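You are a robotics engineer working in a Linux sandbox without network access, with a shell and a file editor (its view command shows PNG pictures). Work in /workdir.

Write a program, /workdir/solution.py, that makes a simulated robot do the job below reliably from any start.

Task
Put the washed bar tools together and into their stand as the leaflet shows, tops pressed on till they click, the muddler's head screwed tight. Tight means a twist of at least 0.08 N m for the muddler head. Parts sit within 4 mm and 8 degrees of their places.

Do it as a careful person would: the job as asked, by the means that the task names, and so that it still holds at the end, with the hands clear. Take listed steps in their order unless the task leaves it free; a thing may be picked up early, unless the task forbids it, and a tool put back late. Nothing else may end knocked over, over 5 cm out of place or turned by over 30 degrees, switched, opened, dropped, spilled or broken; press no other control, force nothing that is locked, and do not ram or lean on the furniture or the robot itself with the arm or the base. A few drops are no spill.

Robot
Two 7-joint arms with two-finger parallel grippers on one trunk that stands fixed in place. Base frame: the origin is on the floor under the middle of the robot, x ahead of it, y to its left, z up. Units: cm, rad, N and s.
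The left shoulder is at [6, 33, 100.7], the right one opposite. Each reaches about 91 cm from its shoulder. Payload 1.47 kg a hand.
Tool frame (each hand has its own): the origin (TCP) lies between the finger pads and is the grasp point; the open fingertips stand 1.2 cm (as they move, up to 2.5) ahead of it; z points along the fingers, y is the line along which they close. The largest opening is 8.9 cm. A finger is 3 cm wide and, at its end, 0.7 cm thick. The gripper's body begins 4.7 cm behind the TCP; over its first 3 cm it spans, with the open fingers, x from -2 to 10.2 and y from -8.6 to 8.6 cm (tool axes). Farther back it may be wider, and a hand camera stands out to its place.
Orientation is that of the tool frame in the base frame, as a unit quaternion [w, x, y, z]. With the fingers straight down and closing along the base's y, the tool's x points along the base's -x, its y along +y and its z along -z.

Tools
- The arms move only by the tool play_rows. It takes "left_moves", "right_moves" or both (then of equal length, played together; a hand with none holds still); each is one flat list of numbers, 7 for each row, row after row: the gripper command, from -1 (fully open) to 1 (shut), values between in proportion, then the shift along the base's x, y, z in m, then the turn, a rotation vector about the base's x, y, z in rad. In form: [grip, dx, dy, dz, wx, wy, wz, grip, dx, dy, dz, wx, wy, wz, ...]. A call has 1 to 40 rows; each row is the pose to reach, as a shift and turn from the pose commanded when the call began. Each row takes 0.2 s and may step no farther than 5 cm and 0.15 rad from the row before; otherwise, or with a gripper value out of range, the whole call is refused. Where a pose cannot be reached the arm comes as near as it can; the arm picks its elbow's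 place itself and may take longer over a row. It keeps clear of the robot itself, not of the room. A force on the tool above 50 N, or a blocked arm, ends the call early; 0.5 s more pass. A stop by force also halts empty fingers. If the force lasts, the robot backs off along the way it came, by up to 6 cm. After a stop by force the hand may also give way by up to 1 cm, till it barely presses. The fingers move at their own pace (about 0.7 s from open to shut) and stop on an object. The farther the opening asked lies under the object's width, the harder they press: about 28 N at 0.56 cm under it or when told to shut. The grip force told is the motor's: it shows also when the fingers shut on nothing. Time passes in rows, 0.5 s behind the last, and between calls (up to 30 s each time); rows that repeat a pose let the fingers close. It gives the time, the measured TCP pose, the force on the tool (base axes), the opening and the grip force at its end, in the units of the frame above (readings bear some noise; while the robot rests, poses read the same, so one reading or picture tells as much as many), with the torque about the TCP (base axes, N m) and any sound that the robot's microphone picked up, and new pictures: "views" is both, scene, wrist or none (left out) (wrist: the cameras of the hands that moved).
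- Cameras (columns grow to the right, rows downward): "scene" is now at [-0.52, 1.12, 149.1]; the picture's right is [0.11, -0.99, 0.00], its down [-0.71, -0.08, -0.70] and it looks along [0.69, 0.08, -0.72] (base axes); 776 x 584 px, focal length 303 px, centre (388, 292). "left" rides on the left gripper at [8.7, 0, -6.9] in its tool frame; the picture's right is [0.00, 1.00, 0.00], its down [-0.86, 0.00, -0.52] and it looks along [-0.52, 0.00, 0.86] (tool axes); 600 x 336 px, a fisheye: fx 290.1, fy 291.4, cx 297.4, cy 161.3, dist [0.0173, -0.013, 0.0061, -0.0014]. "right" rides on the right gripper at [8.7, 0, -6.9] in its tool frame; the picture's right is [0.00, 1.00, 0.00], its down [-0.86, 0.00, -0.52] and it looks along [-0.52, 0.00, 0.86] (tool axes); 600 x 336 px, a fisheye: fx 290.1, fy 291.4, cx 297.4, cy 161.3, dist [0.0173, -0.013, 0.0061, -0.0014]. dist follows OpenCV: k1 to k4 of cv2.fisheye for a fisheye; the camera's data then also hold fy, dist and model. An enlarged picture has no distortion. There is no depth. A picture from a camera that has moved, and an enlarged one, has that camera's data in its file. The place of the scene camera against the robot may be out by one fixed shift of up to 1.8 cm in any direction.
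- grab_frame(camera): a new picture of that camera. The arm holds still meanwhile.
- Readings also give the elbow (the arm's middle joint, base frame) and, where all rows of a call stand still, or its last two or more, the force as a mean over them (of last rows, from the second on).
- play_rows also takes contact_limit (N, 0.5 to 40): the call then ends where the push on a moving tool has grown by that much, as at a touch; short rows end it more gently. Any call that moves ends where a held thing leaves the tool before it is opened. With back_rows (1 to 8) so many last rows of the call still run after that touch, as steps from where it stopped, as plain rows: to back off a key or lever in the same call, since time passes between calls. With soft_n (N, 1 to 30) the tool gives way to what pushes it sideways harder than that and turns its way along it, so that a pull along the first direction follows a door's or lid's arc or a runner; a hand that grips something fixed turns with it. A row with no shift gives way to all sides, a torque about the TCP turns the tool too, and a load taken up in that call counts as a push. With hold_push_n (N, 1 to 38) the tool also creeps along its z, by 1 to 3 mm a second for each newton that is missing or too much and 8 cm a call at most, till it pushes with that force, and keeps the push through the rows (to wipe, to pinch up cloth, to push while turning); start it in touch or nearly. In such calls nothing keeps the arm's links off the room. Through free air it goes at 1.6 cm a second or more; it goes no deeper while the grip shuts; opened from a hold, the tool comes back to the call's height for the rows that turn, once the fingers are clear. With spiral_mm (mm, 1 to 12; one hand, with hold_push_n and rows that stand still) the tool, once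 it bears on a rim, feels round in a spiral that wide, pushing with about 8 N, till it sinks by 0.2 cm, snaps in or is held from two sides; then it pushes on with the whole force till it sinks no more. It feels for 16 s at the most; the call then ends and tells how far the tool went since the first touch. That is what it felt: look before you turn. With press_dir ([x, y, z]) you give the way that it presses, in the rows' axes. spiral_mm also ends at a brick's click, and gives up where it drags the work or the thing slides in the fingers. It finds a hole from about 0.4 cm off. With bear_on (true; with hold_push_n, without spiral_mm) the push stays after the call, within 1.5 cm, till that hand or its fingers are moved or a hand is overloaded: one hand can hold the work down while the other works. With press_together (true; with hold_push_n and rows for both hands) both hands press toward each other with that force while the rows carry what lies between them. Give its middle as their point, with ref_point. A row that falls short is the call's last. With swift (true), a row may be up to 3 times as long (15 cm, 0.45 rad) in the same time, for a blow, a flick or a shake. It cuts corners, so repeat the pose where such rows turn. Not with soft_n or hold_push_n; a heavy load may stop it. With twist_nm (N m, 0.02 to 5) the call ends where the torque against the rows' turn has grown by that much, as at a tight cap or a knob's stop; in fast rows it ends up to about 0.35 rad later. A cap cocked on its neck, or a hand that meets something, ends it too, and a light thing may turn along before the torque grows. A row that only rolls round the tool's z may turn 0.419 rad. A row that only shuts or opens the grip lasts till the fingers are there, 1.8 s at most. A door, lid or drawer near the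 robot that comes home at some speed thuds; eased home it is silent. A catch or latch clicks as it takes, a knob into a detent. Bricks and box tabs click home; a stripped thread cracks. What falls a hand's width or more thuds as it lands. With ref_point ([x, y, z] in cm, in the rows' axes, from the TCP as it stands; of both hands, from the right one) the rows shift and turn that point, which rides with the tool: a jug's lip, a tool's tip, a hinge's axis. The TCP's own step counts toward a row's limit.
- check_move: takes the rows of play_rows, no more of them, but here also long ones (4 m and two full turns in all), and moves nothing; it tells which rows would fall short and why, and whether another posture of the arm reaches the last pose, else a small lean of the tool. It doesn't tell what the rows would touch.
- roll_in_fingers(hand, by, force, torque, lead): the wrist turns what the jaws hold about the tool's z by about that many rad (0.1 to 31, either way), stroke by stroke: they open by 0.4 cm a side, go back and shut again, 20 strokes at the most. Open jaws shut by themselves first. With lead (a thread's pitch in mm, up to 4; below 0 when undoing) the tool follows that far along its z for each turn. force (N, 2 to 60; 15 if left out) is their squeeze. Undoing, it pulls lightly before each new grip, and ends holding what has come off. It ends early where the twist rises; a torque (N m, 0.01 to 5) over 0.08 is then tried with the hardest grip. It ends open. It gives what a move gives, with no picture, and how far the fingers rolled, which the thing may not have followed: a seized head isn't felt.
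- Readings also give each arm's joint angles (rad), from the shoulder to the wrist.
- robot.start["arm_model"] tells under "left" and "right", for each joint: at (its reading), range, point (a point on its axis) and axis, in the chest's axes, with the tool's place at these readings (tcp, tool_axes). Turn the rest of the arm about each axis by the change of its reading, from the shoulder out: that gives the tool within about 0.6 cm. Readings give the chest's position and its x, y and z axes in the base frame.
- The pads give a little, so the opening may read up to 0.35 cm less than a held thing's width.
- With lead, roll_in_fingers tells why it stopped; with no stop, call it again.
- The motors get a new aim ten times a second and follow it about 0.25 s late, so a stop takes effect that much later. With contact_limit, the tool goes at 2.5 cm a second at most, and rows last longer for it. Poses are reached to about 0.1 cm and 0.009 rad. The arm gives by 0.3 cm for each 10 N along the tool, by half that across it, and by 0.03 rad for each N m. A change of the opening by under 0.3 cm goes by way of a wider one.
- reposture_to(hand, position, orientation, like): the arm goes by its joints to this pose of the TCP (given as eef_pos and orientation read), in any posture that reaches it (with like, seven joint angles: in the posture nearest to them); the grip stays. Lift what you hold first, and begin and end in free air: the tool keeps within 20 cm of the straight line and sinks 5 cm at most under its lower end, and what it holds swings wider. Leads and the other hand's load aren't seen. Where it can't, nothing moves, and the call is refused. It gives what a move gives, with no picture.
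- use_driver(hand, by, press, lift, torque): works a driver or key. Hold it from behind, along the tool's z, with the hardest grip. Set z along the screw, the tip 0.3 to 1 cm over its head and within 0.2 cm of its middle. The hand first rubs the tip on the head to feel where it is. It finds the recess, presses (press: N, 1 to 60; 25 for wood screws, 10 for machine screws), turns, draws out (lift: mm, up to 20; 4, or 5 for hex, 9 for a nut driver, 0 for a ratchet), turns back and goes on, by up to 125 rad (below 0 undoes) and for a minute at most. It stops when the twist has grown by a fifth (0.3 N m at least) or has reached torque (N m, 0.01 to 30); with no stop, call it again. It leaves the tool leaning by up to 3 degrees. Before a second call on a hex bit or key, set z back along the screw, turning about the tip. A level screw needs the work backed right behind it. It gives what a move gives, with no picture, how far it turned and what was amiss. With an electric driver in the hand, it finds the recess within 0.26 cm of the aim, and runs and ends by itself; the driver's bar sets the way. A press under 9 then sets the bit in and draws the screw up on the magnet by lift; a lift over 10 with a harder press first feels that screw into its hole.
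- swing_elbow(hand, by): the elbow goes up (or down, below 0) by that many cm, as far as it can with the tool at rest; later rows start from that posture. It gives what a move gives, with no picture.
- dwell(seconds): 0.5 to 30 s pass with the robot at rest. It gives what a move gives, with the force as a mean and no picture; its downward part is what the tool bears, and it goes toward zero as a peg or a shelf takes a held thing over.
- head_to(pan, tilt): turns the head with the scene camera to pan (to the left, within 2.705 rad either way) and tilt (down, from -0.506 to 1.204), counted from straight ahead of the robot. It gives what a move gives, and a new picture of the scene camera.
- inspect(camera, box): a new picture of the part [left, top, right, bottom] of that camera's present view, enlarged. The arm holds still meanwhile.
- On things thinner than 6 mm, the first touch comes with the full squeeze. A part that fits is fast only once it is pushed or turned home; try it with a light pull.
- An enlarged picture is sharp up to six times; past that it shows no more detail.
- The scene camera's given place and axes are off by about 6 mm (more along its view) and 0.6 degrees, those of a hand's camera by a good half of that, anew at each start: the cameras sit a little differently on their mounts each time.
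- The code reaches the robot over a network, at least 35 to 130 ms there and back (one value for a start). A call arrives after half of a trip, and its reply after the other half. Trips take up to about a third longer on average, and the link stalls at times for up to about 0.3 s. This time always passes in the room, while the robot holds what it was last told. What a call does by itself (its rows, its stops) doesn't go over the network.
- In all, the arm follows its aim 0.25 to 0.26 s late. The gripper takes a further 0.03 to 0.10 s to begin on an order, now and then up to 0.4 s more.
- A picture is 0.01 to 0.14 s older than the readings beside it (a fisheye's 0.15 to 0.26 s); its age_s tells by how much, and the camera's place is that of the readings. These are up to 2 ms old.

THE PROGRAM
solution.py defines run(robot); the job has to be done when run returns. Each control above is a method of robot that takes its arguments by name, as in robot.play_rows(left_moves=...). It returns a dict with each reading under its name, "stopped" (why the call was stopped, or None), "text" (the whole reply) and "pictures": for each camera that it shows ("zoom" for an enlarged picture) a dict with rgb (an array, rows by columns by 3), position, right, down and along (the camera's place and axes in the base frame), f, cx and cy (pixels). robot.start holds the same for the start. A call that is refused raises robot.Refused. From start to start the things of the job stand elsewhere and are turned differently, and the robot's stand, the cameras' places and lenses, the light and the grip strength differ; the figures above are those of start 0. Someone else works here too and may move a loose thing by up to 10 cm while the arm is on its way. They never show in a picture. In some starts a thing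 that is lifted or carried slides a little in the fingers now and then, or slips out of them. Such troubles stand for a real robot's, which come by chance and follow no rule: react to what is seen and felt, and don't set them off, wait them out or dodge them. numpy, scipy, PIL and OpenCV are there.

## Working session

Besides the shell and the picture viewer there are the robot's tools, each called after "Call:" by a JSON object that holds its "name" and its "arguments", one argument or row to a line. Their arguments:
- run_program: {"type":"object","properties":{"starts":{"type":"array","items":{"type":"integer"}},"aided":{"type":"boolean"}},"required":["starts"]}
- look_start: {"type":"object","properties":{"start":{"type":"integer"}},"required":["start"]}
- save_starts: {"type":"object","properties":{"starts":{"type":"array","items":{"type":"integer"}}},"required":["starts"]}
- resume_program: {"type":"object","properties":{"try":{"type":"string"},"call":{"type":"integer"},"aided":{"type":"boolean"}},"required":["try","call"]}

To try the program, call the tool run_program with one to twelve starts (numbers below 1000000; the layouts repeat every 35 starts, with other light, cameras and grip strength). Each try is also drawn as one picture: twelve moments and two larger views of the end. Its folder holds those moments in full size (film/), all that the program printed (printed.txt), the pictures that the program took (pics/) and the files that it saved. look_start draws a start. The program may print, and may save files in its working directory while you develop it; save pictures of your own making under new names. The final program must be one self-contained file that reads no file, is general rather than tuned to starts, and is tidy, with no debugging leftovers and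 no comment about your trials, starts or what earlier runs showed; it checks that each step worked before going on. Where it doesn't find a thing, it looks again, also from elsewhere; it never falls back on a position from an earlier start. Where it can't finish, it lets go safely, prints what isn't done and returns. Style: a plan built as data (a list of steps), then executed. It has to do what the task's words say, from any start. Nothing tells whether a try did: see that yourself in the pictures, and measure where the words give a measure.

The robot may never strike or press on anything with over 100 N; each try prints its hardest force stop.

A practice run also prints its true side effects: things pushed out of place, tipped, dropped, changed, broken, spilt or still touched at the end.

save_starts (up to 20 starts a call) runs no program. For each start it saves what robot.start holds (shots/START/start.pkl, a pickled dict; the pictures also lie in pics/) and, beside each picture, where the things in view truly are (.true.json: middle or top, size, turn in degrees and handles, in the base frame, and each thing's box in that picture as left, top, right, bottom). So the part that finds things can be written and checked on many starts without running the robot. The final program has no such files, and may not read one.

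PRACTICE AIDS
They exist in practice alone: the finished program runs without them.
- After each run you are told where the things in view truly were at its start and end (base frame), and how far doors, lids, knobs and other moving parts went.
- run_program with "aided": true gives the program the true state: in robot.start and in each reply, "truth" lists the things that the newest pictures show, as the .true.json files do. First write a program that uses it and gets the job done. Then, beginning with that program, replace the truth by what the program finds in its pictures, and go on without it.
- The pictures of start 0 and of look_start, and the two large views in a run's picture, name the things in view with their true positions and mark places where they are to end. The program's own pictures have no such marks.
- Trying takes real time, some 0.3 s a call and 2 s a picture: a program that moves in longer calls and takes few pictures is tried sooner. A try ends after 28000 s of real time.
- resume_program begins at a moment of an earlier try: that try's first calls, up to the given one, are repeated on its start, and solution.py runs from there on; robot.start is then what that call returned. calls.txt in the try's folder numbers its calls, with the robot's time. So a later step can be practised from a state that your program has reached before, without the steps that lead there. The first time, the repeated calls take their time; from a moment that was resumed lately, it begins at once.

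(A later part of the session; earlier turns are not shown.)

View /tmp/a.png

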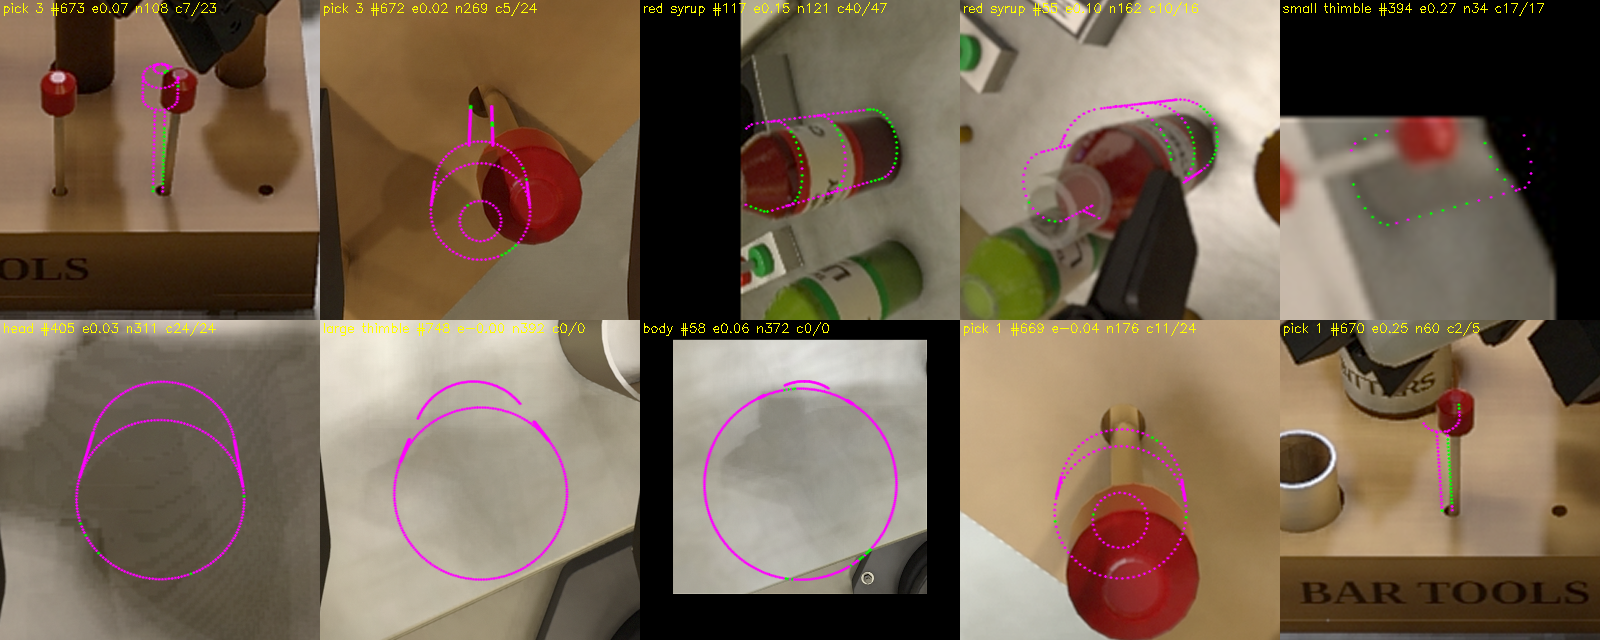

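```bash
cd /workdir; ls; ls dev dev/src runs | head -120; wc -l dev/src/*; cat dev/build.sh; cat dev/ed.py
```

```text
dev
pics
runs
shots
solution.py
start0
dev:
bak
base.py
base2.py
build.sh
cal0.pkl
cal011.pkl
cam.py
col.py
e1.py
e10.py
e2.py
e3.py
e4.py
e5.py
e6.py
e7.py
e8.py
e9.py
ed.py
f1.py
g1.py
g2.py
g3.py
g4.py
hook.py
inst.py
k2.py
kin.py
lib.py
prof.py
rp.py
sheet.py
src
stands.pkl
t1.py
t10.py
t2.py
t3.py
t4.py
t5.py
t6.py
t7.py
t8.py
t9.py
v1.py
v2.py
v3.py
v4.py
var.py

dev/src:
p1_geometry.py
p2_arm.py
p3_shapes.py
p4_vision.py
p5_world.py
p6_planner.py
p7_job.py
p8_plan.py

runs:
002_start0
003_start0
004_start0
005_start0
006_start0
007_start0
008_start0
008_start1
008_start2
009_start0
009_start35
009_start70
010_start0
010_start105
010_start140
010_start70
011_start0
011_start1
011_start2
011_start3
011_start4
011_start5
011_start6
011_start7
011_start8
011_start9
012_start0
012_start3
012_start6
012_start7
012_start8
013_start0
013_start1
013_start13
013_start15
013_start2
013_start4
013_start5
013_start9
  174 dev/src/p1_geometry.py
  210 dev/src/p2_arm.py
  241 dev/src/p3_shapes.py
  278 dev/src/p4_vision.py
  272 dev/src/p5_world.py
  286 dev/src/p6_planner.py
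  417 dev/src/p7_job.py
   65 dev/src/p8_plan.py
 1943 total
#!/bin/bash
# build.sh [final | extra files...]
cd /workdir/dev
if [ "$1" = final ]; then cat src/p*.py > ../solution.py; else cat src/p*.py hook.py "$@" > ../solution.py; fi
d=bak/$(date +%d_%H%M%S); mkdir -p $d; cp -r src hook.py $d/
python3 -m py_compile ../solution.py && wc -l ../solution.py; rm -rf ../__pycache__
def sub(f,a,b):
    f='/workdir/dev/src/'+f if '/' not in f else f
    s=open(f).read(); assert s.count(a)==1,(f,a[:60],s.count(a)); open(f,'w').write(s.replace(a,b))
def span(f,a,b,new):
    """replace from start of a up to (not including) b; b None = to the end"""
    f='/workdir/dev/src/'+f if '/' not in f else f
    s=open(f).read(); assert s.count(a)==1,(f,a[:60],s.count(a)); i=s.index(a); j=s.index(b,i) if b else len(s); open(f,'w').write(s[:i]+new+s[j:])
```

```bash
cd /workdir/dev/src; cat p1*.py p2*.py
```

```text
"""Assemble the bar tool set in its stand, in the order of the leaflet.

Lengths are in cm and angles in degrees unless a name says otherwise. Every
part is found by fitting the edges of its known shape to the pictures.
"""
import functools
import itertools
from collections import namedtuple

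import cv2
import numpy as np
from scipy.spatial import cKDTree
from scipy.spatial.transform import Rotation

# --------------------------------------------------------------------------
# Geometry
# --------------------------------------------------------------------------

UP = np.array([0.0, 0.0, 1.0])


class Trouble(Exception):
    """A step did not go as planned; the message says what was seen or felt."""


def norm(v):
    return np.sqrt(np.einsum('...i,...i', v, v))


def unit(v):
    return v / (norm(v)[..., None] + 1e-12)


def level(v):
    return np.asarray(v) * [1, 1, 0]


def turn(rotvec):
    """Rotation matrix of a rotation vector (rad)."""
    return cv2.Rodrigues(np.asarray(rotvec, float))[0]


def rotvec(matrix):
    return Rotation.from_matrix(matrix).as_rotvec()


def about_z(degrees):
    return turn([0, 0, np.radians(degrees)])


def about_y(degrees):
    return turn([0, np.radians(degrees), 0])


def bearing(v):
    return np.degrees(np.arctan2(v[1], v[0]))


def wrapped(degrees, period=360):
    return (degrees + period / 2) % period - period / 2


def fan(step, count):
    """Angles to both sides of 0, smallest first."""
    return sorted(range(-count * step, count * step + 1, step), key=abs)


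class Pose:
    """A position p and a rotation matrix R."""

    def __init__(self, p=(0, 0, 0), R=None):
        self.p = np.array(p, float)
        self.R = np.eye(3) if R is None else R

    def __matmul__(self, other):
        return Pose(self.apply(other.p), self.R @ other.R)

    def __add__(self, shift):
        return Pose(self.p + shift, self.R)

    def inverse(self):
        return Pose(-self.p @ self.R, self.R.T)

    def apply(self, points):
        return np.asarray(points) @ self.R.T + self.p

    def local(self, points):
        return (np.asarray(points) - self.p) @ self.R

    def at_height(self, z):
        return Pose([self.p[0], self.p[1], z], self.R)

    def turned(self, R, centre):
        return Pose(centre + R @ (self.p - centre), R @ self.R)

    @property
    def axis(self):
        return self.R[:, 2]

    @property
    def tilt(self):
        return np.degrees(np.arccos(np.clip(self.R[2, 2], -1, 1)))

    @property
    def yaw(self):
        return bearing(self.R[:, 1]) - 90


def line(a, b, step, turn_step=0.13):
    """Poses from a (left out) to b, at most step cm and turn_step rad apart."""
    w = rotvec(b.R @ a.R.T)
    n = int(max(1, np.ceil(norm(b.p - a.p) / step), np.ceil(norm(w) / turn_step)))
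    return [Pose(a.p + (b.p - a.p) * i / n, turn(w * i / n) @ a.R) for i in range(1, n + 1)]


def polyline(poses, step, turn_step=0.13):
    return [p for a, b in zip(poses, poses[1:]) for p in line(a, b, step, turn_step)]


def attitude(heading, pitch):
    """Tool axes: fingers leaning from straight down toward heading, camera on top."""
    return about_z(heading) @ about_y(-pitch) @ np.diag([1.0, -1.0, -1.0])


class Boxes:
    """A rigid set of boxes, each given as (centre, axes, half sizes)."""

    def __init__(self, boxes):
        self.centres, self.axes, self.halves = (np.array(x, float) for x in zip(*boxes))
        self._rows = self.axes.transpose(2, 0, 1).copy()
        self._origins, self._halves = (self._rows * self.centres).sum(2)[..., None], self.halves.T[..., None]

    def _local(self, points):
        """The points' coordinates by axis, box and point."""
        return self._rows @ points.T - self._origins

    def distance(self, points):
        """Signed distance from each point to the nearest box."""
        d = np.abs(self._local(points)) - self._halves
        return (np.sqrt((np.maximum(d, 0) ** 2).sum(0)) + np.minimum(d.max(0), 0)).min(0)

    def hides(self, points, eye, margin=0.0):
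        """Which points have a box between them and the eye; the eye's own housing does not count."""
        start, end, half = self._local(points), self._local(eye[None]), self._halves + margin
        a, b = (-half - start) / (end - start + 1e-9), (half - start) / (end - start + 1e-9)
        crossed = np.maximum(np.minimum(a, b).max(0), 0) < np.minimum(np.maximum(a, b).min(0), 1)
        return (crossed & (np.abs(end) > half + 1).any(0)).any(0)

    def bounds(self):
        return self.skin.min(0), self.skin.max(0)

    def skin(self):
        points = []
        for centre, axes, half in zip(self.centres, self.axes, self.halves):
            grid = np.stack(np.meshgrid(*[np.linspace(-h, h, int(1.5 * h) + 2) for h in half]), -1)
            grid = grid.reshape(-1, 3)
            points.append(centre + grid[(np.abs(grid) > half - 1e-6).any(1)] @ axes.T)
        return np.vstack(points)


def box(low, high):
    low, high = np.array(low, float), np.array(high, float)
    return (low + high) / 2, np.eye(3), (high - low) / 2


def bar(a, b, half_width, half_thickness, across=(1.0, 0.0, 0.0)):
    a, b = np.array(a, float), np.array(b, float)
    along = unit(b - a)
    across = unit(across - (along @ across) * along)
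    axes = np.column_stack([across, np.cross(along, across), along])
    return (a + b) / 2, axes, (half_width, half_thickness, norm(b - a) / 2)


# --------------------------------------------------------------------------
# Arms and grippers
# --------------------------------------------------------------------------

FULL_GAP = 8.9
FINGER_HALF_WIDTH = 1.5
EASY_POSTURE = np.array([0.0, -0.2, 0.0, 1.9, 0.0, 1.0, 0.0])
LEVEL_POSTURE = np.array([-0.08, 0.72, 0.66, 1.9, -2.8, 0.9, 2.6])
GAPS = (0, 1, 2.2, 4.5, 6.7, 8.9)


def fingertip(gap):
    """How far the fingertips stand ahead of the TCP."""
    return np.interp(gap, GAPS, (2.45, 2.55, 2.55, 2.45, 2.0, 1.2))


@functools.lru_cache(64)
def gripper(gap):
    """The gripper's shape in the tool frame: fingers, their links, body, camera and wrist."""
    tip, y = fingertip(gap), gap / 2
    link_y = np.interp(gap, GAPS, (5.1, 5.6, 6.2, 7.2, 7.9, 8.6))
    link_z = np.interp(gap, GAPS, (-3.7, -3.9, -4.1, -4.6, -5.6, -6.9))
    boxes = [box([-2.3, -5.1, -8], [2.3, 5.1, -4.7]), box([-3.7, -5.1, -16], [3.7, 5.1, -8]),
             box([-5.8, -1.6, -12.2], [-3, 1.6, -8.1]), box([-3.8, -3.8, -29], [3.8, 5.5, -16]),
             box([7.4, -1.7, -10], [11.1, 1.7, -6.4]), bar([3.7, 0, -12.5], [9.2, 0, -9], 1.2, 1, (0, 1, 0))]
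    for s in (1, -1):
        boxes += [bar([0, s * (y + 0.45), tip], [0, s * (y + 0.45), tip - 2], FINGER_HALF_WIDTH, 0.45),
                  bar([0, s * (y + 0.75), tip - 2], [0, s * (y + 0.75), tip - 5], FINGER_HALF_WIDTH, 0.75),
                  bar([0, s * (y + 1), tip - 4.5], [0, s * (link_y - 0.3), link_z - 0.3], 0.9, 0.6),
                  bar([0, s * (link_y - 0.6), link_z], [0, s * 4.3, -9.5], 0.9, 0.6)]
    return Boxes(boxes)


class Kinematics:
    """One arm's joints, and how they follow the tool."""

    def __init__(self, model, chest):
        self.zero = np.array(model['at'])
        self.low, self.high = np.array(model['range']).T
        self.points = chest.apply(model['point'])
        self.axes = unit(np.array(model['axis'])) @ chest.R.T
        self.tool = chest @ Pose(model['tcp'], np.array(model['tool_axes']).T)
        self.shoulder = self.points[0]

    def forward(self, q):
        """The tool's pose, and a point on and the direction of each joint's axis."""
        R, t = np.eye(3), np.zeros(3)
        points, axes = np.empty((7, 3)), np.empty((7, 3))
        for i, (point, axis, angle) in enumerate(zip(self.points, self.axes, q - self.zero)):
            points[i], axes[i] = R @ point + t, R @ axis
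            R = R @ turn(axis * angle)
            t = points[i] - R @ point
        return Pose(t, R) @ self.tool, points, axes

    def solve(self, pose, q, rounds=60):
        """The joint angles nearest to q that give the pose, or None."""
        for _ in range(rounds):
            tool, points, axes = self.forward(q)
            error = np.r_[(pose.p - tool.p) / 30, rotvec(pose.R @ tool.R.T)]
            if norm(error) < 2e-3:
                return q
            J = np.vstack([np.cross(axes, tool.p - points).T / 30, axes.T])
            dq = J.T @ np.linalg.solve(J @ J.T + 1e-3 * np.eye(6), error)
            q = np.clip(q + dq * min(1, 0.3 / np.abs(dq).max()), self.low, self.high)
        return None

    def limbs(self, q):
        """The shape of the arm from the shoulder to the wrist."""
        tool, points, _ = self.forward(q)
        joints = [points[1], points[3], points[5], tool.apply([0, 0, -24])]
        return Boxes([bar(a, b, 5.5, 5.5, (0.1, 1, 0.1)) for a, b in zip(joints, joints[1:])])

    def easy(self, q):
        """Whether a posture keeps off the joints' stops and off full stretch."""
        return (q > self.low + 0.08).all() and (q < self.high - 0.08).all() and q[3] > 0.62

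    def follow(self, q, poses):
        """The postures along a row of poses, or None where the arm cannot follow smoothly."""
        postures = []
        for pose in poses:
            new = self.solve(pose, q, 8)
            if new is None or not self.easy(new) or np.abs(new - q).max() > 0.6:
                return None
            q = new
            postures.append(q)
        return postures


class Link:
    """The connection to the robot; keeps its newest readings and what it heard."""

    def __init__(self, robot):
        self.robot = robot
        self.readings = robot.start
        self.sounds = []

    def call(self, name, **arguments):
        try:
            reply = getattr(self.robot, name)(**arguments)
        except self.robot.Refused as refusal:
            raise Trouble(f'{name} was refused: {refusal}') from None
        if 'left_eef_pos' in reply:
            self.readings = reply
        for text in reply['text'].splitlines():
            if text.startswith('heard:'):
                self.sounds += text[6:].replace(',', ' ').split()
        return reply


class Hand:
    """One arm with its gripper, and the thing it holds (load, whose pose in the tool frame is hold)."""

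    def __init__(self, link, name):
        start = link.readings
        self.link, self.name = link, name
        self.side = 1 if name == 'left' else -1
        chest = Pose(start['chest position'], np.array(start['chest axes']).T)
        self.arm = Kinematics(start['arm_model'][name], chest)
        self.aim, self.opening = self.pose, FULL_GAP
        self.load, self.hold, self.load_width = None, None, 0
        self.away, self.way_out, self.free_opening, self.origin = False, None, FULL_GAP, None

    def reading(self, what):
        return np.array(self.link.readings[f'{self.name}_{what}'], float)

    @property
    def pose(self):
        w, x, y, z = self.reading('orientation')
        return Pose(self.reading('eef_pos'), Rotation.from_quat([x, y, z, w]).as_matrix())

    @property
    def gap(self):
        return round(float(self.reading('finger_gap')), 2)

    @property
    def joints(self):
        return self.reading('joint angles')

    def heading_to(self, point):
        return bearing(point - self.arm.shoulder)

    def take(self, thing, pose):
        """Note that the fingers hold the thing, which is at this pose."""
        self.load, self.hold, self.load_width = thing, self.pose.inverse() @ pose, self.gap
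        thing.pose = pose

    def _mind_load(self, stopped):
        thing = self.load
        if thing:
            thing.pose = self.pose @ self.hold
            if self.gap < 0.45 * self.load_width or 'left the tool' in (stopped or ''):
                self.load = None
                thing.lose()
                raise Trouble(f'the {thing.name} left the fingers')

    def play(self, poses, opening=None, **options):
        """Pass through the poses, one a row. Returns why it stopped, or None."""
        if opening is not None:
            self.opening = min(opening, FULL_GAP)
        stopped = None
        while poses and not stopped:
            batch, poses = poses[:40], poses[40:]
            rows = [np.r_[1 - 2 * self.opening / FULL_GAP, (pose.p - self.aim.p) / 100,
                          rotvec(pose.R @ self.aim.R.T)] for pose in batch]
            stopped = self.link.call('play_rows', **{f'{self.name}_moves': np.ravel(rows).tolist()},
                                     **options)['stopped']
            self.aim = self.pose if stopped or 'hold_push_n' in options else batch[-1]
            self._mind_load(stopped)
        return stopped

    def move(self, *poses, opening=None):
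        """Go through free air by straight lines, and check that the tool got there."""
        rows = []
        for a, b in zip([self.aim, *poses], poses):
            rows += rows[-1:] + line(a, b, 2.5 if self.load else 4.0)
        stopped = self.play(rows, opening)
        miss = norm(self.pose.p - poses[-1].p)
        if miss > 0.6:
            self.aim = self.pose
        if stopped or miss > 2.0:
            raise Trouble(f'the {self.name} hand stopped: {stopped or "it fell short"}')

    def feel(self, shift, force, step):
        """Go slowly by a shift; True if something was touched on the way."""
        stopped = self.play(line(self.aim, self.aim + shift, step), contact_limit=force)
        if stopped and 'as much as was asked' not in stopped:
            raise Trouble(f'the {self.name} hand stopped: {stopped}')
        return bool(stopped)

    def grip(self, opening):
        self.play([self.aim], opening)

    def trim(self, tip, goal, tolerance=0.05):
        """Take up the joints' play: bring tip (tool frame) to goal."""
        for _ in range(4):
            error = goal - self.pose.apply(tip)
            if norm(error * [1, 1, 0.25]) < tolerance:
                return
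            self.move(self.aim + error * max(0.65, 1 - 0.1 / norm(error)))

    def swing(self, pose, posture):
        """Go to a pose by the joints, ending in the given posture."""
        x, y, z, w = Rotation.from_matrix(pose.R).as_quat()
        stopped = self.link.call('reposture_to', hand=self.name, position=pose.p.tolist(),
                                 orientation=[w, x, y, z], like=list(posture))['stopped']
        self.aim = self.pose if stopped else pose
        self._mind_load(stopped)
        if stopped:
            raise Trouble(f'the {self.name} hand stopped: {stopped}')
```

```bash
cd /workdir/dev/src; cat p3*.py
```

```text
# --------------------------------------------------------------------------
# The shapes of the things
# --------------------------------------------------------------------------

COUNTER = 80.0
HOLE_DEPTH = 3.2


def circle(radius, step):
    """Unit vectors round the z axis, about step apart at this radius."""
    a = np.linspace(0, 2 * np.pi, int(2 * np.pi * radius / step) + 6, endpoint=False)
    return np.c_[np.cos(a), np.sin(a), np.zeros_like(a)]


# Bounds on log(red / green), log(blue / green) and log(brightness / the picture's median).
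COLOURS = {
    'brass': ((0.1, 0.7), (-2.6, -0.6), (-1.6, 9)), 'yellow': ((0.05, 0.45), (-9, -1.25), (-1, 9)),
    'wood': ((0.28, 0.75), (-1.4, -0.5), (-1.5, 0.5)), 'dark wood': ((0.2, 0.9), (-1.1, -0.12), (-9, -0.25)),
    'red glass': ((0.28, 2.0), (-1.3, 0.0), (-9, 0.3)), 'red': ((0.65, 9), (-0.7, 0.2), (-1.2, 9)),
    'cream': ((-0.05, 0.35), (-0.75, 0.05), (-1, 9)), 'white': ((-0.08, 0.25), (-0.55, 0.1), (-0.6, 9)),
    'steel': ((-0.12, 0.24), (-0.55, 0.12), (-1.3, 9)), 'green': ((-9, 0.05), (-9, -0.45), (-9, 9)),
    'black': ((-0.3, 0.4), (-0.6, 0.3), (-9, -0.8)),
}


class Turned:
    """A turned part: its profile (height, radius) from the foot up, the corners (by number) or other circles
    that show all round, its colours as (from height, to height, name), and a blade on its end if it has one.
    """

    def __init__(self, profile, rings=(), colours=(), blade=None):
        self.z, self.r = np.array([(profile[0][0], 0), *profile, (profile[-1][0], 0)], float).T
        self.z += 1e-5 * np.arange(len(self.z))
        self.rings, self.colours, self.blade = rings, colours, blade
        self.normals = unit(np.c_[np.diff(self.z), -np.diff(self.r)])
        self.skin, self.skin_normals = self._surface(0.45 if self.r.max() < 4 else 0.9)
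        self.length, self.radius = self.skin[:, 2].max(), max(self.r.max(), self.skin[:, 1].max())
        self.centre, self.bound = self.length / 2 * UP, np.hypot(self.length / 2, self.radius)

    def radius_at(self, z):
        return np.interp(z, self.z[1:-1], self.r[1:-1], left=0, right=0)

    def depth(self, points):
        """How far each point lies inside."""
        return self.radius_at(points[:, 2]) - norm(points[:, :2])

    def _surface(self, step):
        points, normals = [self.z[-1] * UP[None]], [UP[None]]
        for z0, z1, r0, r1, (out, up) in zip(self.z, self.z[1:], self.r, self.r[1:], self.normals):
            for t in np.linspace(0, 1, int(np.hypot(z1 - z0, r1 - r0) / step) + 1, endpoint=False):
                r = r0 + t * (r1 - r0)
                c = circle(r, step)
                points.append(r * c + (z0 + t * (z1 - z0)) * UP)
                normals.append(out * c + up * UP)
        if self.blade:
            points.append(self.blade.outward(self.blade.disc.skin))
            normals.append(unit(self.blade.disc.skin_normals @ self.blade.axes.T))
        return np.vstack(points), np.vstack(normals)

    def patches(self, eye):
        """For each band of colour, some points on it that face the eye."""
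        facing = self.skin[(unit(eye - self.skin) * self.skin_normals).sum(1) > 0.35]
        for low, high, colour in self.colours:
            points = facing[(facing[:, 2] > low) & (facing[:, 2] < high)]
            yield colour, points[np.linspace(0, len(points) - 1, min(len(points), 24)).astype(int)]

    def edges(self, eye, step):
        """Points on the edges that show from the eye, and the edges' directions."""
        points, tangents = [], []
        reach, facing = np.hypot(eye[0], eye[1]) + 1e-9, np.arctan2(eye[1], eye[0])
        for z0, z1, r0, r1, (out, up) in zip(self.z, self.z[1:], self.r, self.r[1:], self.normals):
            cosine = (r0 - up * (eye[2] - z0) / out) / reach if out > 0.01 else 2
            if abs(cosine) < 1:
                n = int(np.hypot(z1 - z0, r1 - r0) / step) + 1
                t = (np.arange(n)[:, None] + 0.5) / n
                for a in (facing + np.arccos(cosine), facing - np.arccos(cosine)):
                    c = np.array([np.cos(a), np.sin(a), 0])
                    a0, a1 = r0 * c + z0 * UP, r1 * c + z1 * UP
                    points.append(a0 + t * (a1 - a0))
                    tangents.append(np.tile(unit(a1 - a0), (n, 1)))
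        corners = list(zip(self.z[1:-1], self.r[1:-1]))
        for i, (z, r) in enumerate(corners + [ring for ring in self.rings if isinstance(ring, tuple)]):
            c = circle(r, step)
            if i < len(corners) and i not in self.rings:
                front = [out * (c @ eye - r) + up * (eye[2] - z) > 0 for out, up in self.normals[i:i + 2]]
                c = c[front[0] != front[1]]
            points.append(r * c + z * UP)
            tangents.append(np.c_[-c[:, 1], c[:, 0], c[:, 2]])
        points, tangents = np.vstack(points), np.vstack(tangents)
        shown = ~self.hides(points, eye, -0.04)
        points, tangents = points[shown], tangents[shown]
        if self.blade:
            rim, along = self.blade.disc.edges(self.blade.inward(eye), step)
            points, tangents = np.vstack([points, self.blade.outward(rim)]), np.vstack([tangents, along @ self.blade.axes.T])
        return points, tangents

    def hides(self, points, eye, margin=0.0):
        """Which points have this part between them and the eye."""
        way = unit(eye - points) + 1e-9
        t = (self.z[1:-1] - points[:, 2:]) / way[:, 2:]
        crossings = points[:, None, :2] + t[..., None] * way[:, None, :2]
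        hidden = ((t > 0.1) & (norm(crossings) < self.r[1:-1] + margin)).any(1)
        t = -(points[:, :2] * way[:, :2]).sum(1) / (way[:, :2] ** 2).sum(1)
        nearest = points + np.maximum(t, 0.2)[:, None] * way
        radius = self.radius_at(nearest[:, 2])
        hidden |= (radius > 0) & (norm(nearest[:, :2]) < radius + margin)
        if self.blade:
            hidden |= self.blade.disc.hides(self.blade.inward(points), self.blade.inward(eye), margin)
        return hidden


class Blade:
    """A disc or lens, narrowed by a factor, that faces along a part's x with its middle at a height."""

    def __init__(self, disc, narrowing, height):
        self.disc = disc
        self.axes = np.array([[0, 0, 1], [narrowing, 0, 0], [0, 1, 0]], float)
        self.origin = np.array([-disc.length / 2, 0, height])

    def outward(self, points):
        return points @ self.axes.T + self.origin

    def inward(self, points):
        return (points - self.origin) @ np.linalg.inv(self.axes).T


def lens(half_thickness, radius):
    return Turned([(half_thickness * (np.sin(a) - np.sin(-1.35)), radius * np.cos(a))
                   for a in np.linspace(-1.35, 1.35, 9)])


Hole = namedtuple('Hole', 'x y radius')


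class Block:
    """A block with holes in its top; the origin lies in the top, x points away from the robot."""

    def __init__(self, low, high, height, holes):
        self.low, self.high, self.height = np.array(low), np.array(high), height
        self.holes = {name: Hole(*hole) for name, hole in holes.items()}
        self.solid = Boxes([box([*low, -height], [*high, 0])])
        self.skin = self.solid.skin
        self.centre, self.bound = self.solid.centres[0], norm(self.solid.halves[0])

    def seat(self, name, depth):
        """The point that lies this deep in the hole of this name."""
        hole = self.holes[name]
        return np.array([hole.x, hole.y, -depth])

    def depth(self, points):
        """How far each point lies inside."""
        off_holes = [np.maximum(norm(points[:, :2] - [hole.x, hole.y]) - hole.radius, -HOLE_DEPTH - points[:, 2])
                     for hole in self.holes.values()]
        return np.min([-self.solid.distance(points), *off_holes], 0)

    def patches(self, eye):
        return ()

    def edges(self, eye, step):
        points, tangents = [], []
        for hole in self.holes.values():
            c = circle(hole.radius, step)
            points.append(hole.radius * c + [hole.x, hole.y, 0])
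            tangents.append(np.c_[-c[:, 1], c[:, 0], c[:, 2]])
        (x0, y0), (x1, y1) = self.low, self.high
        corners = np.array([[x0, y0, 0], [x1, y0, 0], [x1, y1, 0], [x0, y1, 0]])
        for a, b in zip(corners, np.roll(corners, 1, 0)):
            t = np.linspace(0.02, 0.98, int(norm(b - a) / step / 2))[:, None]
            points.append(a + t * (b - a))
            tangents.append(np.tile(unit(b - a), (len(t), 1)))
        return np.vstack(points), np.vstack(tangents)

    def hides(self, points, eye, margin=0.0):
        return self.solid.hides(points, eye, -0.03)


SYRUP = [(0, 2.5), (10.7, 2.5), (13.3, 1.25), (15.3, 1.25)]
SHAPES = {
    'stand': Block((-8.2, -14.6), (7.8, 11.0), height=4.0, holes={
        'body': (3.4, 7.2, 2.6), 'julep': (6, 0, 0.66), 'stirrer 1': (6, -6.8, 0.5), 'stirrer 2': (6, -12.2, 0.5),
        'bottle': (0, 0, 2.0), 'handle': (0, -6.4, 1.2), 'reamer': (0, -12.2, 0.95),
        'large thimble': (-5.2, 8.2, 1.8), 'small thimble': (-5.8, 3.0, 1.4), 'pick 1': (-6.2, -2.0, 0.265),
        'pick 2': (-6.2, -5.6, 0.265), 'pick 3': (-6.2, -9.2, 0.265), 'pick 4': (-6.2, -12.8, 0.265)}),
    'rack': Block((-23.7, -5.5), (1.75, 5.5), height=3.8, holes={
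        'julep': (0, 0, 0.66), 'stirrer 1': (-6.05, 3.5, 0.5), 'stirrer 2': (-6.05, -3.5, 0.5),
        'pick 1': (-16.9, 3.5, 0.265), 'pick 2': (-16.9, -3.5, 0.265), 'pick 3': (-11.5, 3.5, 0.265),
        'pick 4': (-11.5, -3.5, 0.265), 'pourer': (-22.0, 3.5, 0.68), 'spare': (-22.0, -3.5, 0.9)}),
    'body': Turned([(0, 2.27), (9.8, 2.83)], [1], [(1, 9.5, 'brass')]),
    'top': Turned([(0, 2.36), (0.65, 2.4), (0.7, 2.8), (1.5, 2.85), (2.3, 2.65), (3.0, 2.35), (3.7, 1.27),
                   (4.95, 1.27), (5.1, 1.12)], [8], [(1, 5.2, 'brass')]),
    'cap': Turned([(0, 1.57), (2.0, 1.57), (2.1, 1.44)], [2], [(0.3, 2.2, 'brass')]),
    'bottle': Turned([(0, 1.9), (5.7, 1.9), (6.8, 1.68), (7.85, 1.05), (9.6, 1.05)], [1, 4, (3.3, 1.9), (9.6, 0.66)],
                     [(0.3, 3.1, 'red glass'), (3.5, 5.5, 'cream'), (5.9, 9.5, 'red glass')]),
    'pourer': Turned([(0, 0.43), (0.2, 0.55), (1.3, 0.55), (1.3, 1.02), (2.3, 1.02), (2.3, 0.38), (4.5, 0.2)], [4, 6],
                     [(1.4, 4.6, 'steel')]),
    'handle': Turned([(0, 1.1), (12.33, 1.1), (12.43, 1.05), (12.43, 0.38), (13.7, 0.38), (13.8, 0.31)], [2, 5],
                     [(0.5, 12, 'dark wood')]),
    'head': Turned([(0, 1.35), (2.3, 1.35), (2.6, 1.12)], [1], [(0.3, 2.7, 'white')]),
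    'reamer': Turned([(0, 0.83), (8, 0.83), (8, 1.62), (9.2, 1.62), (11.3, 1.05), (12.6, 0.2)], [],
                     [(0.5, 7.5, 'wood'), (8.2, 12.4, 'yellow')]),
    'large thimble': Turned([(0, 1.7), (6.6, 1.7)], [1], [(0.5, 6.5, 'steel')]),
    'small thimble': Turned([(0, 1.3), (5.4, 1.3)], [1], [(0.5, 5.3, 'steel')]),
    'pick': Turned([(0, 0.1), (0.5, 0.17), (7.65, 0.17), (7.65, 0.59), (8.65, 0.59), (9, 0.24)], [4, 5],
                   [(7.9, 9.1, 'red')]),
    'stirrer': Turned([(0, 0.4), (4.1, 0.4), (4.5, 0.27), (15.2, 0.27)], [], [(0.5, 18.5, 'brass')],
                      Blade(lens(0.25, 1.8), 0.6, 16.9)),
    'julep': Turned([(0, 0.42), (0.15, 0.57), (8.4, 0.57), (9, 0.35)], [], [(0.5, 8.5, 'black')],
                    Blade(Turned([(0, 2.48), (0.2, 2.48)], [0, 1]), 1, 11.5)),
    'red syrup': Turned(SYRUP, [(5.3, 2.5), (9.1, 2.5)], [(0.3, 4.5, 'red glass'), (9.5, 12.5, 'red glass')]),
    'green syrup': Turned(SYRUP, [(5.3, 2.5), (9.1, 2.5)], [(0.3, 4.5, 'green'), (9.5, 12.5, 'green')]),
    'carafe': Turned([(0, 5.15), (3, 5.45), (11.1, 3.55), (11.1, 5.1), (11.6, 5.1), (11.6, 1.95), (18.75, 5.7)],
                     [4, 6], [(12, 18.7, 'cream')]),
    'kettle': Turned([(0, 8.8), (2, 8.8), (2, 8.1), (21.3, 5.9), (23.8, 2)], [1, 3], [(0.2, 1.9, 'black')]),
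    'cup': Turned([(0, 3), (2.5, 4.7), (6.45, 5.5)], [2]),
}


class Thing:
    """A named thing and where it is believed to be (None while that is unknown).

    A faint thing is one that was missed in a picture although it had not moved.
    """

    def __init__(self, name, pose=None):
        self.name, self.pose, self.last_pose, self.faint = name, pose, None, False
        self.kind = name.rstrip(' 1234')
        self.shape = SHAPES[self.kind]

    @property
    def middle(self):
        return self.pose.apply(self.shape.centre)

    def cloud(self):
        return self.pose.apply(self.shape.skin)

    def lose(self):
        self.last_pose, self.pose = self.pose, None

    def on_counter(self):
        return isinstance(self.shape, Turned) and self.cloud()[:, 2].min() < COUNTER + 0.3
```

```bash
cd /workdir/dev/src; cat p4*.py
```

```text
# --------------------------------------------------------------------------
# Pictures, and fitting shapes to them
# --------------------------------------------------------------------------

Match = namedtuple('Match', 'view points normals targets')
Fit = namedtuple('Fit', 'pose score')


def nudge(x):
    """The small motion of six numbers: a shift and a rotation vector."""
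    return Pose(x[:3], turn(x[3:]))


def sample(image, uv):
    flat = uv.reshape(-1, 2).astype(np.float32)
    rows = -(-len(flat) // 1000) or 1
    grid = np.resize(flat, (rows, 1000, 2)) if len(flat) else np.zeros((1, 1000, 2), np.float32)
    values = cv2.remap(image, grid, None, cv2.INTER_LINEAR, borderMode=cv2.BORDER_REPLICATE)
    return values.reshape(rows * 1000, -1)[:len(flat)].reshape(*uv.shape[:-1], -1 if len(flat) else 3)


class Camera:
    """A camera, and the correction to its stated place."""

    def __init__(self, name, doubt):
        self.name = name
        self.doubt = np.array([doubt] * 3 + [0.012] * 3)
        self.mount = Pose()


class View:
    """A picture, where it was taken from, and the robot's parts that may stand in it, as (pose, boxes, margin)."""

    def __init__(self, picture, camera, limbs):
        self.camera, self.limbs = camera, limbs
        u, _, vt = np.linalg.svd(np.column_stack([picture['right'], picture['down'], picture['along']]))
        self.stated = Pose(picture['position'], u @ vt)
        self.f = np.array([picture['f'], picture.get('fy', picture['f'])])
        self.centre = np.array([picture['cx'], picture['cy']]) - 0.5
        self.fisheye = picture['dist'] if picture.get('model') == 'fisheye' else None
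        self.size = np.array(picture['rgb'].shape[1::-1])
        self.rgb = np.asarray(picture['rgb'])
        self.image = cv2.GaussianBlur(np.sqrt(self.rgb / self.rgb.mean() + 0.02).astype(np.float32), (0, 0), 0.8)
        self.correction = Pose()
        self._grain, self._tint = {}, {}

    @property
    def pose(self):
        return self.stated @ self.camera.mount @ self.correction

    def project(self, points, pose=None):
        q = (pose or self.pose).local(points)
        if self.fisheye is None:
            return self.centre + self.f * q[..., :2] / np.maximum(q[..., 2:], 1e-3)
        r = norm(q[..., :2]) + 1e-9
        a = np.arctan2(r, q[..., 2])
        bent = a * np.polyval([*self.fisheye[::-1], 1], a * a)
        return self.centre + self.f * q[..., :2] * (bent / r)[..., None]

    def inside(self, uv, border=2):
        return ((uv > border) & (uv < self.size - 1 - border)).all(-1)

    def pixel_size(self, point):
        return norm(point - self.pose.p) / self.f[0]

    def clear(self, points, others):
        """Which points lie in the picture with no limb or other thing in front of them."""
        eye = self.pose.p
        shown = self.inside(self.project(points))
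        for pose, boxes, margin in self.limbs:
            if shown.any():
                shown[shown] = ~boxes.hides(pose.local(points[shown]), pose.local(eye), margin)
        if not shown.any():
            return shown
        middle = points[shown].mean(0)
        way, spread = unit(middle - eye), norm(points[shown] - middle).max()
        for other in others:
            if shown.any() and norm(np.cross(other.middle - eye, way)) < other.shape.bound + spread:
                shown[shown] = ~other.shape.hides(other.pose.local(points[shown]), other.pose.local(eye), 0.05)
        return shown

    def grain(self, blur):
        """The way edges run at each pixel, as a vector of twice their angle; short where they are faint."""
        if blur not in self._grain:
            gx, gy = (cv2.Sobel(self.image, cv2.CV_32F, *d, scale=1 / 8) for d in ((1, 0), (0, 1)))
            xx, yy, xy = (cv2.GaussianBlur(a.sum(2), (0, 0), blur) for a in (gx * gx, gy * gy, gx * gy))
            self._grain[blur] = np.dstack([xx - yy, 2 * xy]) / (xx + yy + 0.02 ** 2)[..., None]
        return self._grain[blur]

    def tint(self, colour):
        """Where the picture has this colour."""
        if colour not in self._tint:
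            logs = np.log(cv2.GaussianBlur(self.rgb.astype(np.float32), (0, 0), 0.8) + 4)
            red, green, blue = logs.transpose(2, 0, 1)
            values = (red - green, blue - green, logs.max(2) - np.log(np.median(self.rgb[::4, ::4]) + 4))
            within = [(value > low) & (value < high) for value, (low, high) in zip(values, COLOURS[colour])]
            self._tint[colour] = np.all(within, 0).astype(np.uint8)
        return self._tint[colour]

    def colour_votes(self, shape, pose, others=(), shifts=np.zeros((1, 3))):
        """For each shift of the pose, which of the shape's points in view have the colour they should."""
        votes = [np.zeros((len(shifts), 0))]
        for colour, local in shape.patches(pose.local(self.pose.p)):
            points = pose.apply(local)
            points = points[self.clear(points, others)]
            if len(points):
                votes.append(sample(self.tint(colour), self.project(points + shifts[:, None]))[..., 0])
        return np.hstack(votes)

    def outline(self, shape, pose, others=(), spacing=3.0):
        """Points on a shape's edges that show here (shape's frame), their pixels and normals."""
        step = max(spacing * self.pixel_size(pose.p), 0.05)
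        local, tangents = shape.edges(pose.local(self.pose.p), step)
        points = pose.apply(local)
        uv = self.project(points)
        along = self.project(points + step * tangents @ pose.R.T) - uv
        keep = self.clear(points, others) & (norm(along) > 0.2 * spacing)
        return local[keep], uv[keep], unit(along[keep])[:, ::-1] * [1, -1]

    def support(self, shape, pose, others=(), blur=0.6):
        """How well each point of a shape's outline is borne out, from -1 to 1."""
        _, uv, normals = self.outline(shape, pose, others)
        return (sample(self.grain(blur), uv)[:, :2] * doubled(normals)).sum(1)

    def match(self, shape, pose, reach, others=()):
        """Pair the points of a shape's outline with edges in the picture within reach (cm)."""
        local, uv, normals = self.outline(shape, pose, others)
        width = max(reach / self.pixel_size(pose.p), 1.5)
        offsets = np.arange(-np.ceil(width) - 1, np.ceil(width) + 1.1, 0.5)
        across = uv[:, None] + offsets[:, None] * normals[:, None]
        sideways = (normals[:, ::-1] * [1, -1])[:, None]
        colours = sum(sample(self.image, across + s * sideways) for s in (-1.2, 0, 1.2)) / 3
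        slope = norm(np.gradient(colours, 0.5, axis=1))
        before, here, after = slope[:, :-2], slope[:, 1:-1], slope[:, 2:]
        merit = here / (here + 0.04) * np.exp(-0.7 * (offsets[1:-1] / width) ** 2)
        merit *= (here >= before) & (here >= after) & (here > 0.012)
        at = (np.arange(len(uv)), merit.argmax(1))
        fine = (before[at] - after[at]) / (before[at] + after[at] - 2 * here[at] - 1e-9) / 4
        targets = (uv * normals).sum(1) + offsets[1:-1][at[1]] + fine
        found = merit[at] > 0
        return Match(self, local[found], normals[found], targets[found])


def doubled(normals):
    x, y = normals.T
    return np.c_[x * x - y * y, 2 * x * y]


def misfit(match, pose, camera_pose=None):
    uv = match.view.project(pose.apply(match.points), camera_pose)
    return (uv * match.normals).sum(1) - match.targets


def settle(residuals, x, doubt):
    """Robust least squares (pixels); doubt is each unknown's prior spread about 0, and 0 fixes it."""
    x, free = x.copy(), np.flatnonzero(doubt)
    r = residuals(x)
    if len(r) < 8:
        return x
    J = np.column_stack([(residuals(x + 1e-4 * np.eye(len(x))[i]) - r) / 1e-4 for i in free])
    step, stiffness = np.zeros(len(free)), (3.0 / doubt[free]) ** 2
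    for _ in range(6):
        e = r + J @ step
        weights = 1 / (1 + (e / max(1.5 * np.median(np.abs(e)), 0.4)) ** 2) ** 1.5
        step = -np.linalg.solve((J.T * weights) @ J + np.diag(stiffness), (J.T * weights) @ r + stiffness * x[free])
    x[free] += step
    return x


def colour_factor(votes):
    return np.minimum(1, 0.2 + 1.2 * (votes.sum(1) + 2) / (votes.shape[1] + 3))


def likeness(shape, pose, views, others=()):
    """How well the views bear out a shape's edges, up to 1; few points in view count for little.

    Colours count only on the counter, as shiny parts take on the colour of the wood or fingers round them.
    """
    values = [view.support(shape, pose, others) for view in views]
    weights = np.array([len(v) / (len(v) + 30) for v in values])
    edges = sum(w * v.mean() for w, v in zip(weights, values) if len(v)) / max(weights.sum(), 0.5)
    if pose.apply(shape.skin)[:, 2].min() > COUNTER + 0.3:
        return edges
    return edges * colour_factor(np.hstack([view.colour_votes(shape, pose, others) for view in views]))[0]


def fit(shape, pose, views, doubt, reaches=(0.4, 0.25, 0.12, 0.06), others=(), frame=None):
    """Move a shape till its edges lie on those in the views.

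    doubt gives the freedom along and about (rad) the axes of frame, by default the base's at the shape's foot.
    """
    frame = frame or Pose(pose.p)
    rest, x, doubt = frame.inverse() @ pose, np.zeros(6), np.array(doubt, float)
    for reach in reaches:
        matches = [view.match(shape, frame @ nudge(x) @ rest, reach, others) for view in views]
        x = settle(lambda v: np.concatenate([misfit(m, frame @ nudge(v) @ rest) for m in matches]), x, doubt)
    pose = frame @ nudge(x) @ rest
    return Fit(pose, likeness(shape, pose, views, others))


def best_of(fits):
    return max(fits, key=lambda found: found.score, default=Fit(None, -1))


def register(view, block, others):
    """Turn a view by a hair so that the block shows where it is known to be."""
    x, doubt = np.zeros(6), np.array([0, 0, 0, 0.004, 0.004, 0])
    for reach in (0.2, 0.1):
        match, uncorrected = view.match(block.shape, block.pose, reach, others), view.stated @ view.camera.mount
        x = settle(lambda v: misfit(match, block.pose, uncorrected @ nudge(v)), x, doubt)
        view.correction = nudge(x)


def scan(view, shape, pose, shifts, others=(), blur=1.5, spacing=5.0):
    """The support for a shape at pose plus each of the shifts, which should be small against its distance."""
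    local, _, normals = view.outline(shape, pose, others, spacing)
    if len(local) < 10:
        return np.zeros(len(shifts))
    uv = view.project(pose.apply(local) + shifts[:, None])
    votes = (sample(view.grain(blur), uv) * doubled(normals)).sum(2) * view.inside(uv)
    return votes.sum(1) / (len(local) + 8) * colour_factor(view.colour_votes(shape, pose, others, shifts))


def square(half, step):
    """Level shifts that fill a square."""
    a = np.arange(-half + step / 2, half, step)
    return np.array([(x, y, 0) for x in a for y in a])


def proposals(shape, poses, half, views, others, count):
    """The most likely places of a shape, each within half of one of the poses."""
    found = []
    for view in views:
        for pose in poses:
            middle = pose.apply(shape.centre)
            if view.inside(view.project(middle), -20):
                size = view.pixel_size(middle)
                step = max(0.3, 2 * size)
                shifts = square(half, step)
                scores = scan(view, shape, pose, shifts, others, blur=round(min(step / size / 2, 3)), spacing=6)
                found.append((scores.max(), pose + shifts[scores.argmax()]))
    best = []
    for score, pose in sorted(found, key=lambda f: -f[0]):
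        if len(best) < count and all(norm(pose.p - b.p) > 0.6 or pose.axis @ b.axis < 0.9 for b in best):
            best.append(pose)
    return best


def calibrate(things, views, reaches, others=()):
    """Find together where the blocks stand and how the cameras sit on their mounts."""
    cameras = list({view.camera.name: view.camera for view in views}.values())
    starts = [thing.pose for thing in things] + [camera.mount for camera in cameras]
    doubt = np.concatenate([[2, 2, 0, 0, 0, 0.1]] * len(things) + [camera.doubt for camera in cameras])

    def put(x):
        poses = [start @ nudge(part) for start, part in zip(starts, x.reshape(-1, 6))]
        for thing, pose in zip(things, poses):
            thing.pose = pose
        for camera, pose in zip(cameras, poses[len(things):]):
            camera.mount = pose

    def residuals(x):
        put(x)
        return np.concatenate([misfit(match, thing.pose) for thing, match in matches])

    x = np.zeros(len(doubt))
    for reach in reaches:
        matches = []
        for thing, view in itertools.product(things, views):
            pose = thing.pose
            if reach > 0.3:
                shifts = square(reach, 0.1)
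                pose = pose + shifts[scan(view, thing.shape, pose, shifts, others, spacing=8).argmax()]
            matches.append((thing, view.match(thing.shape, pose, min(reach, 0.25), others)))
        x = settle(residuals, x, doubt)
        put(x)
```

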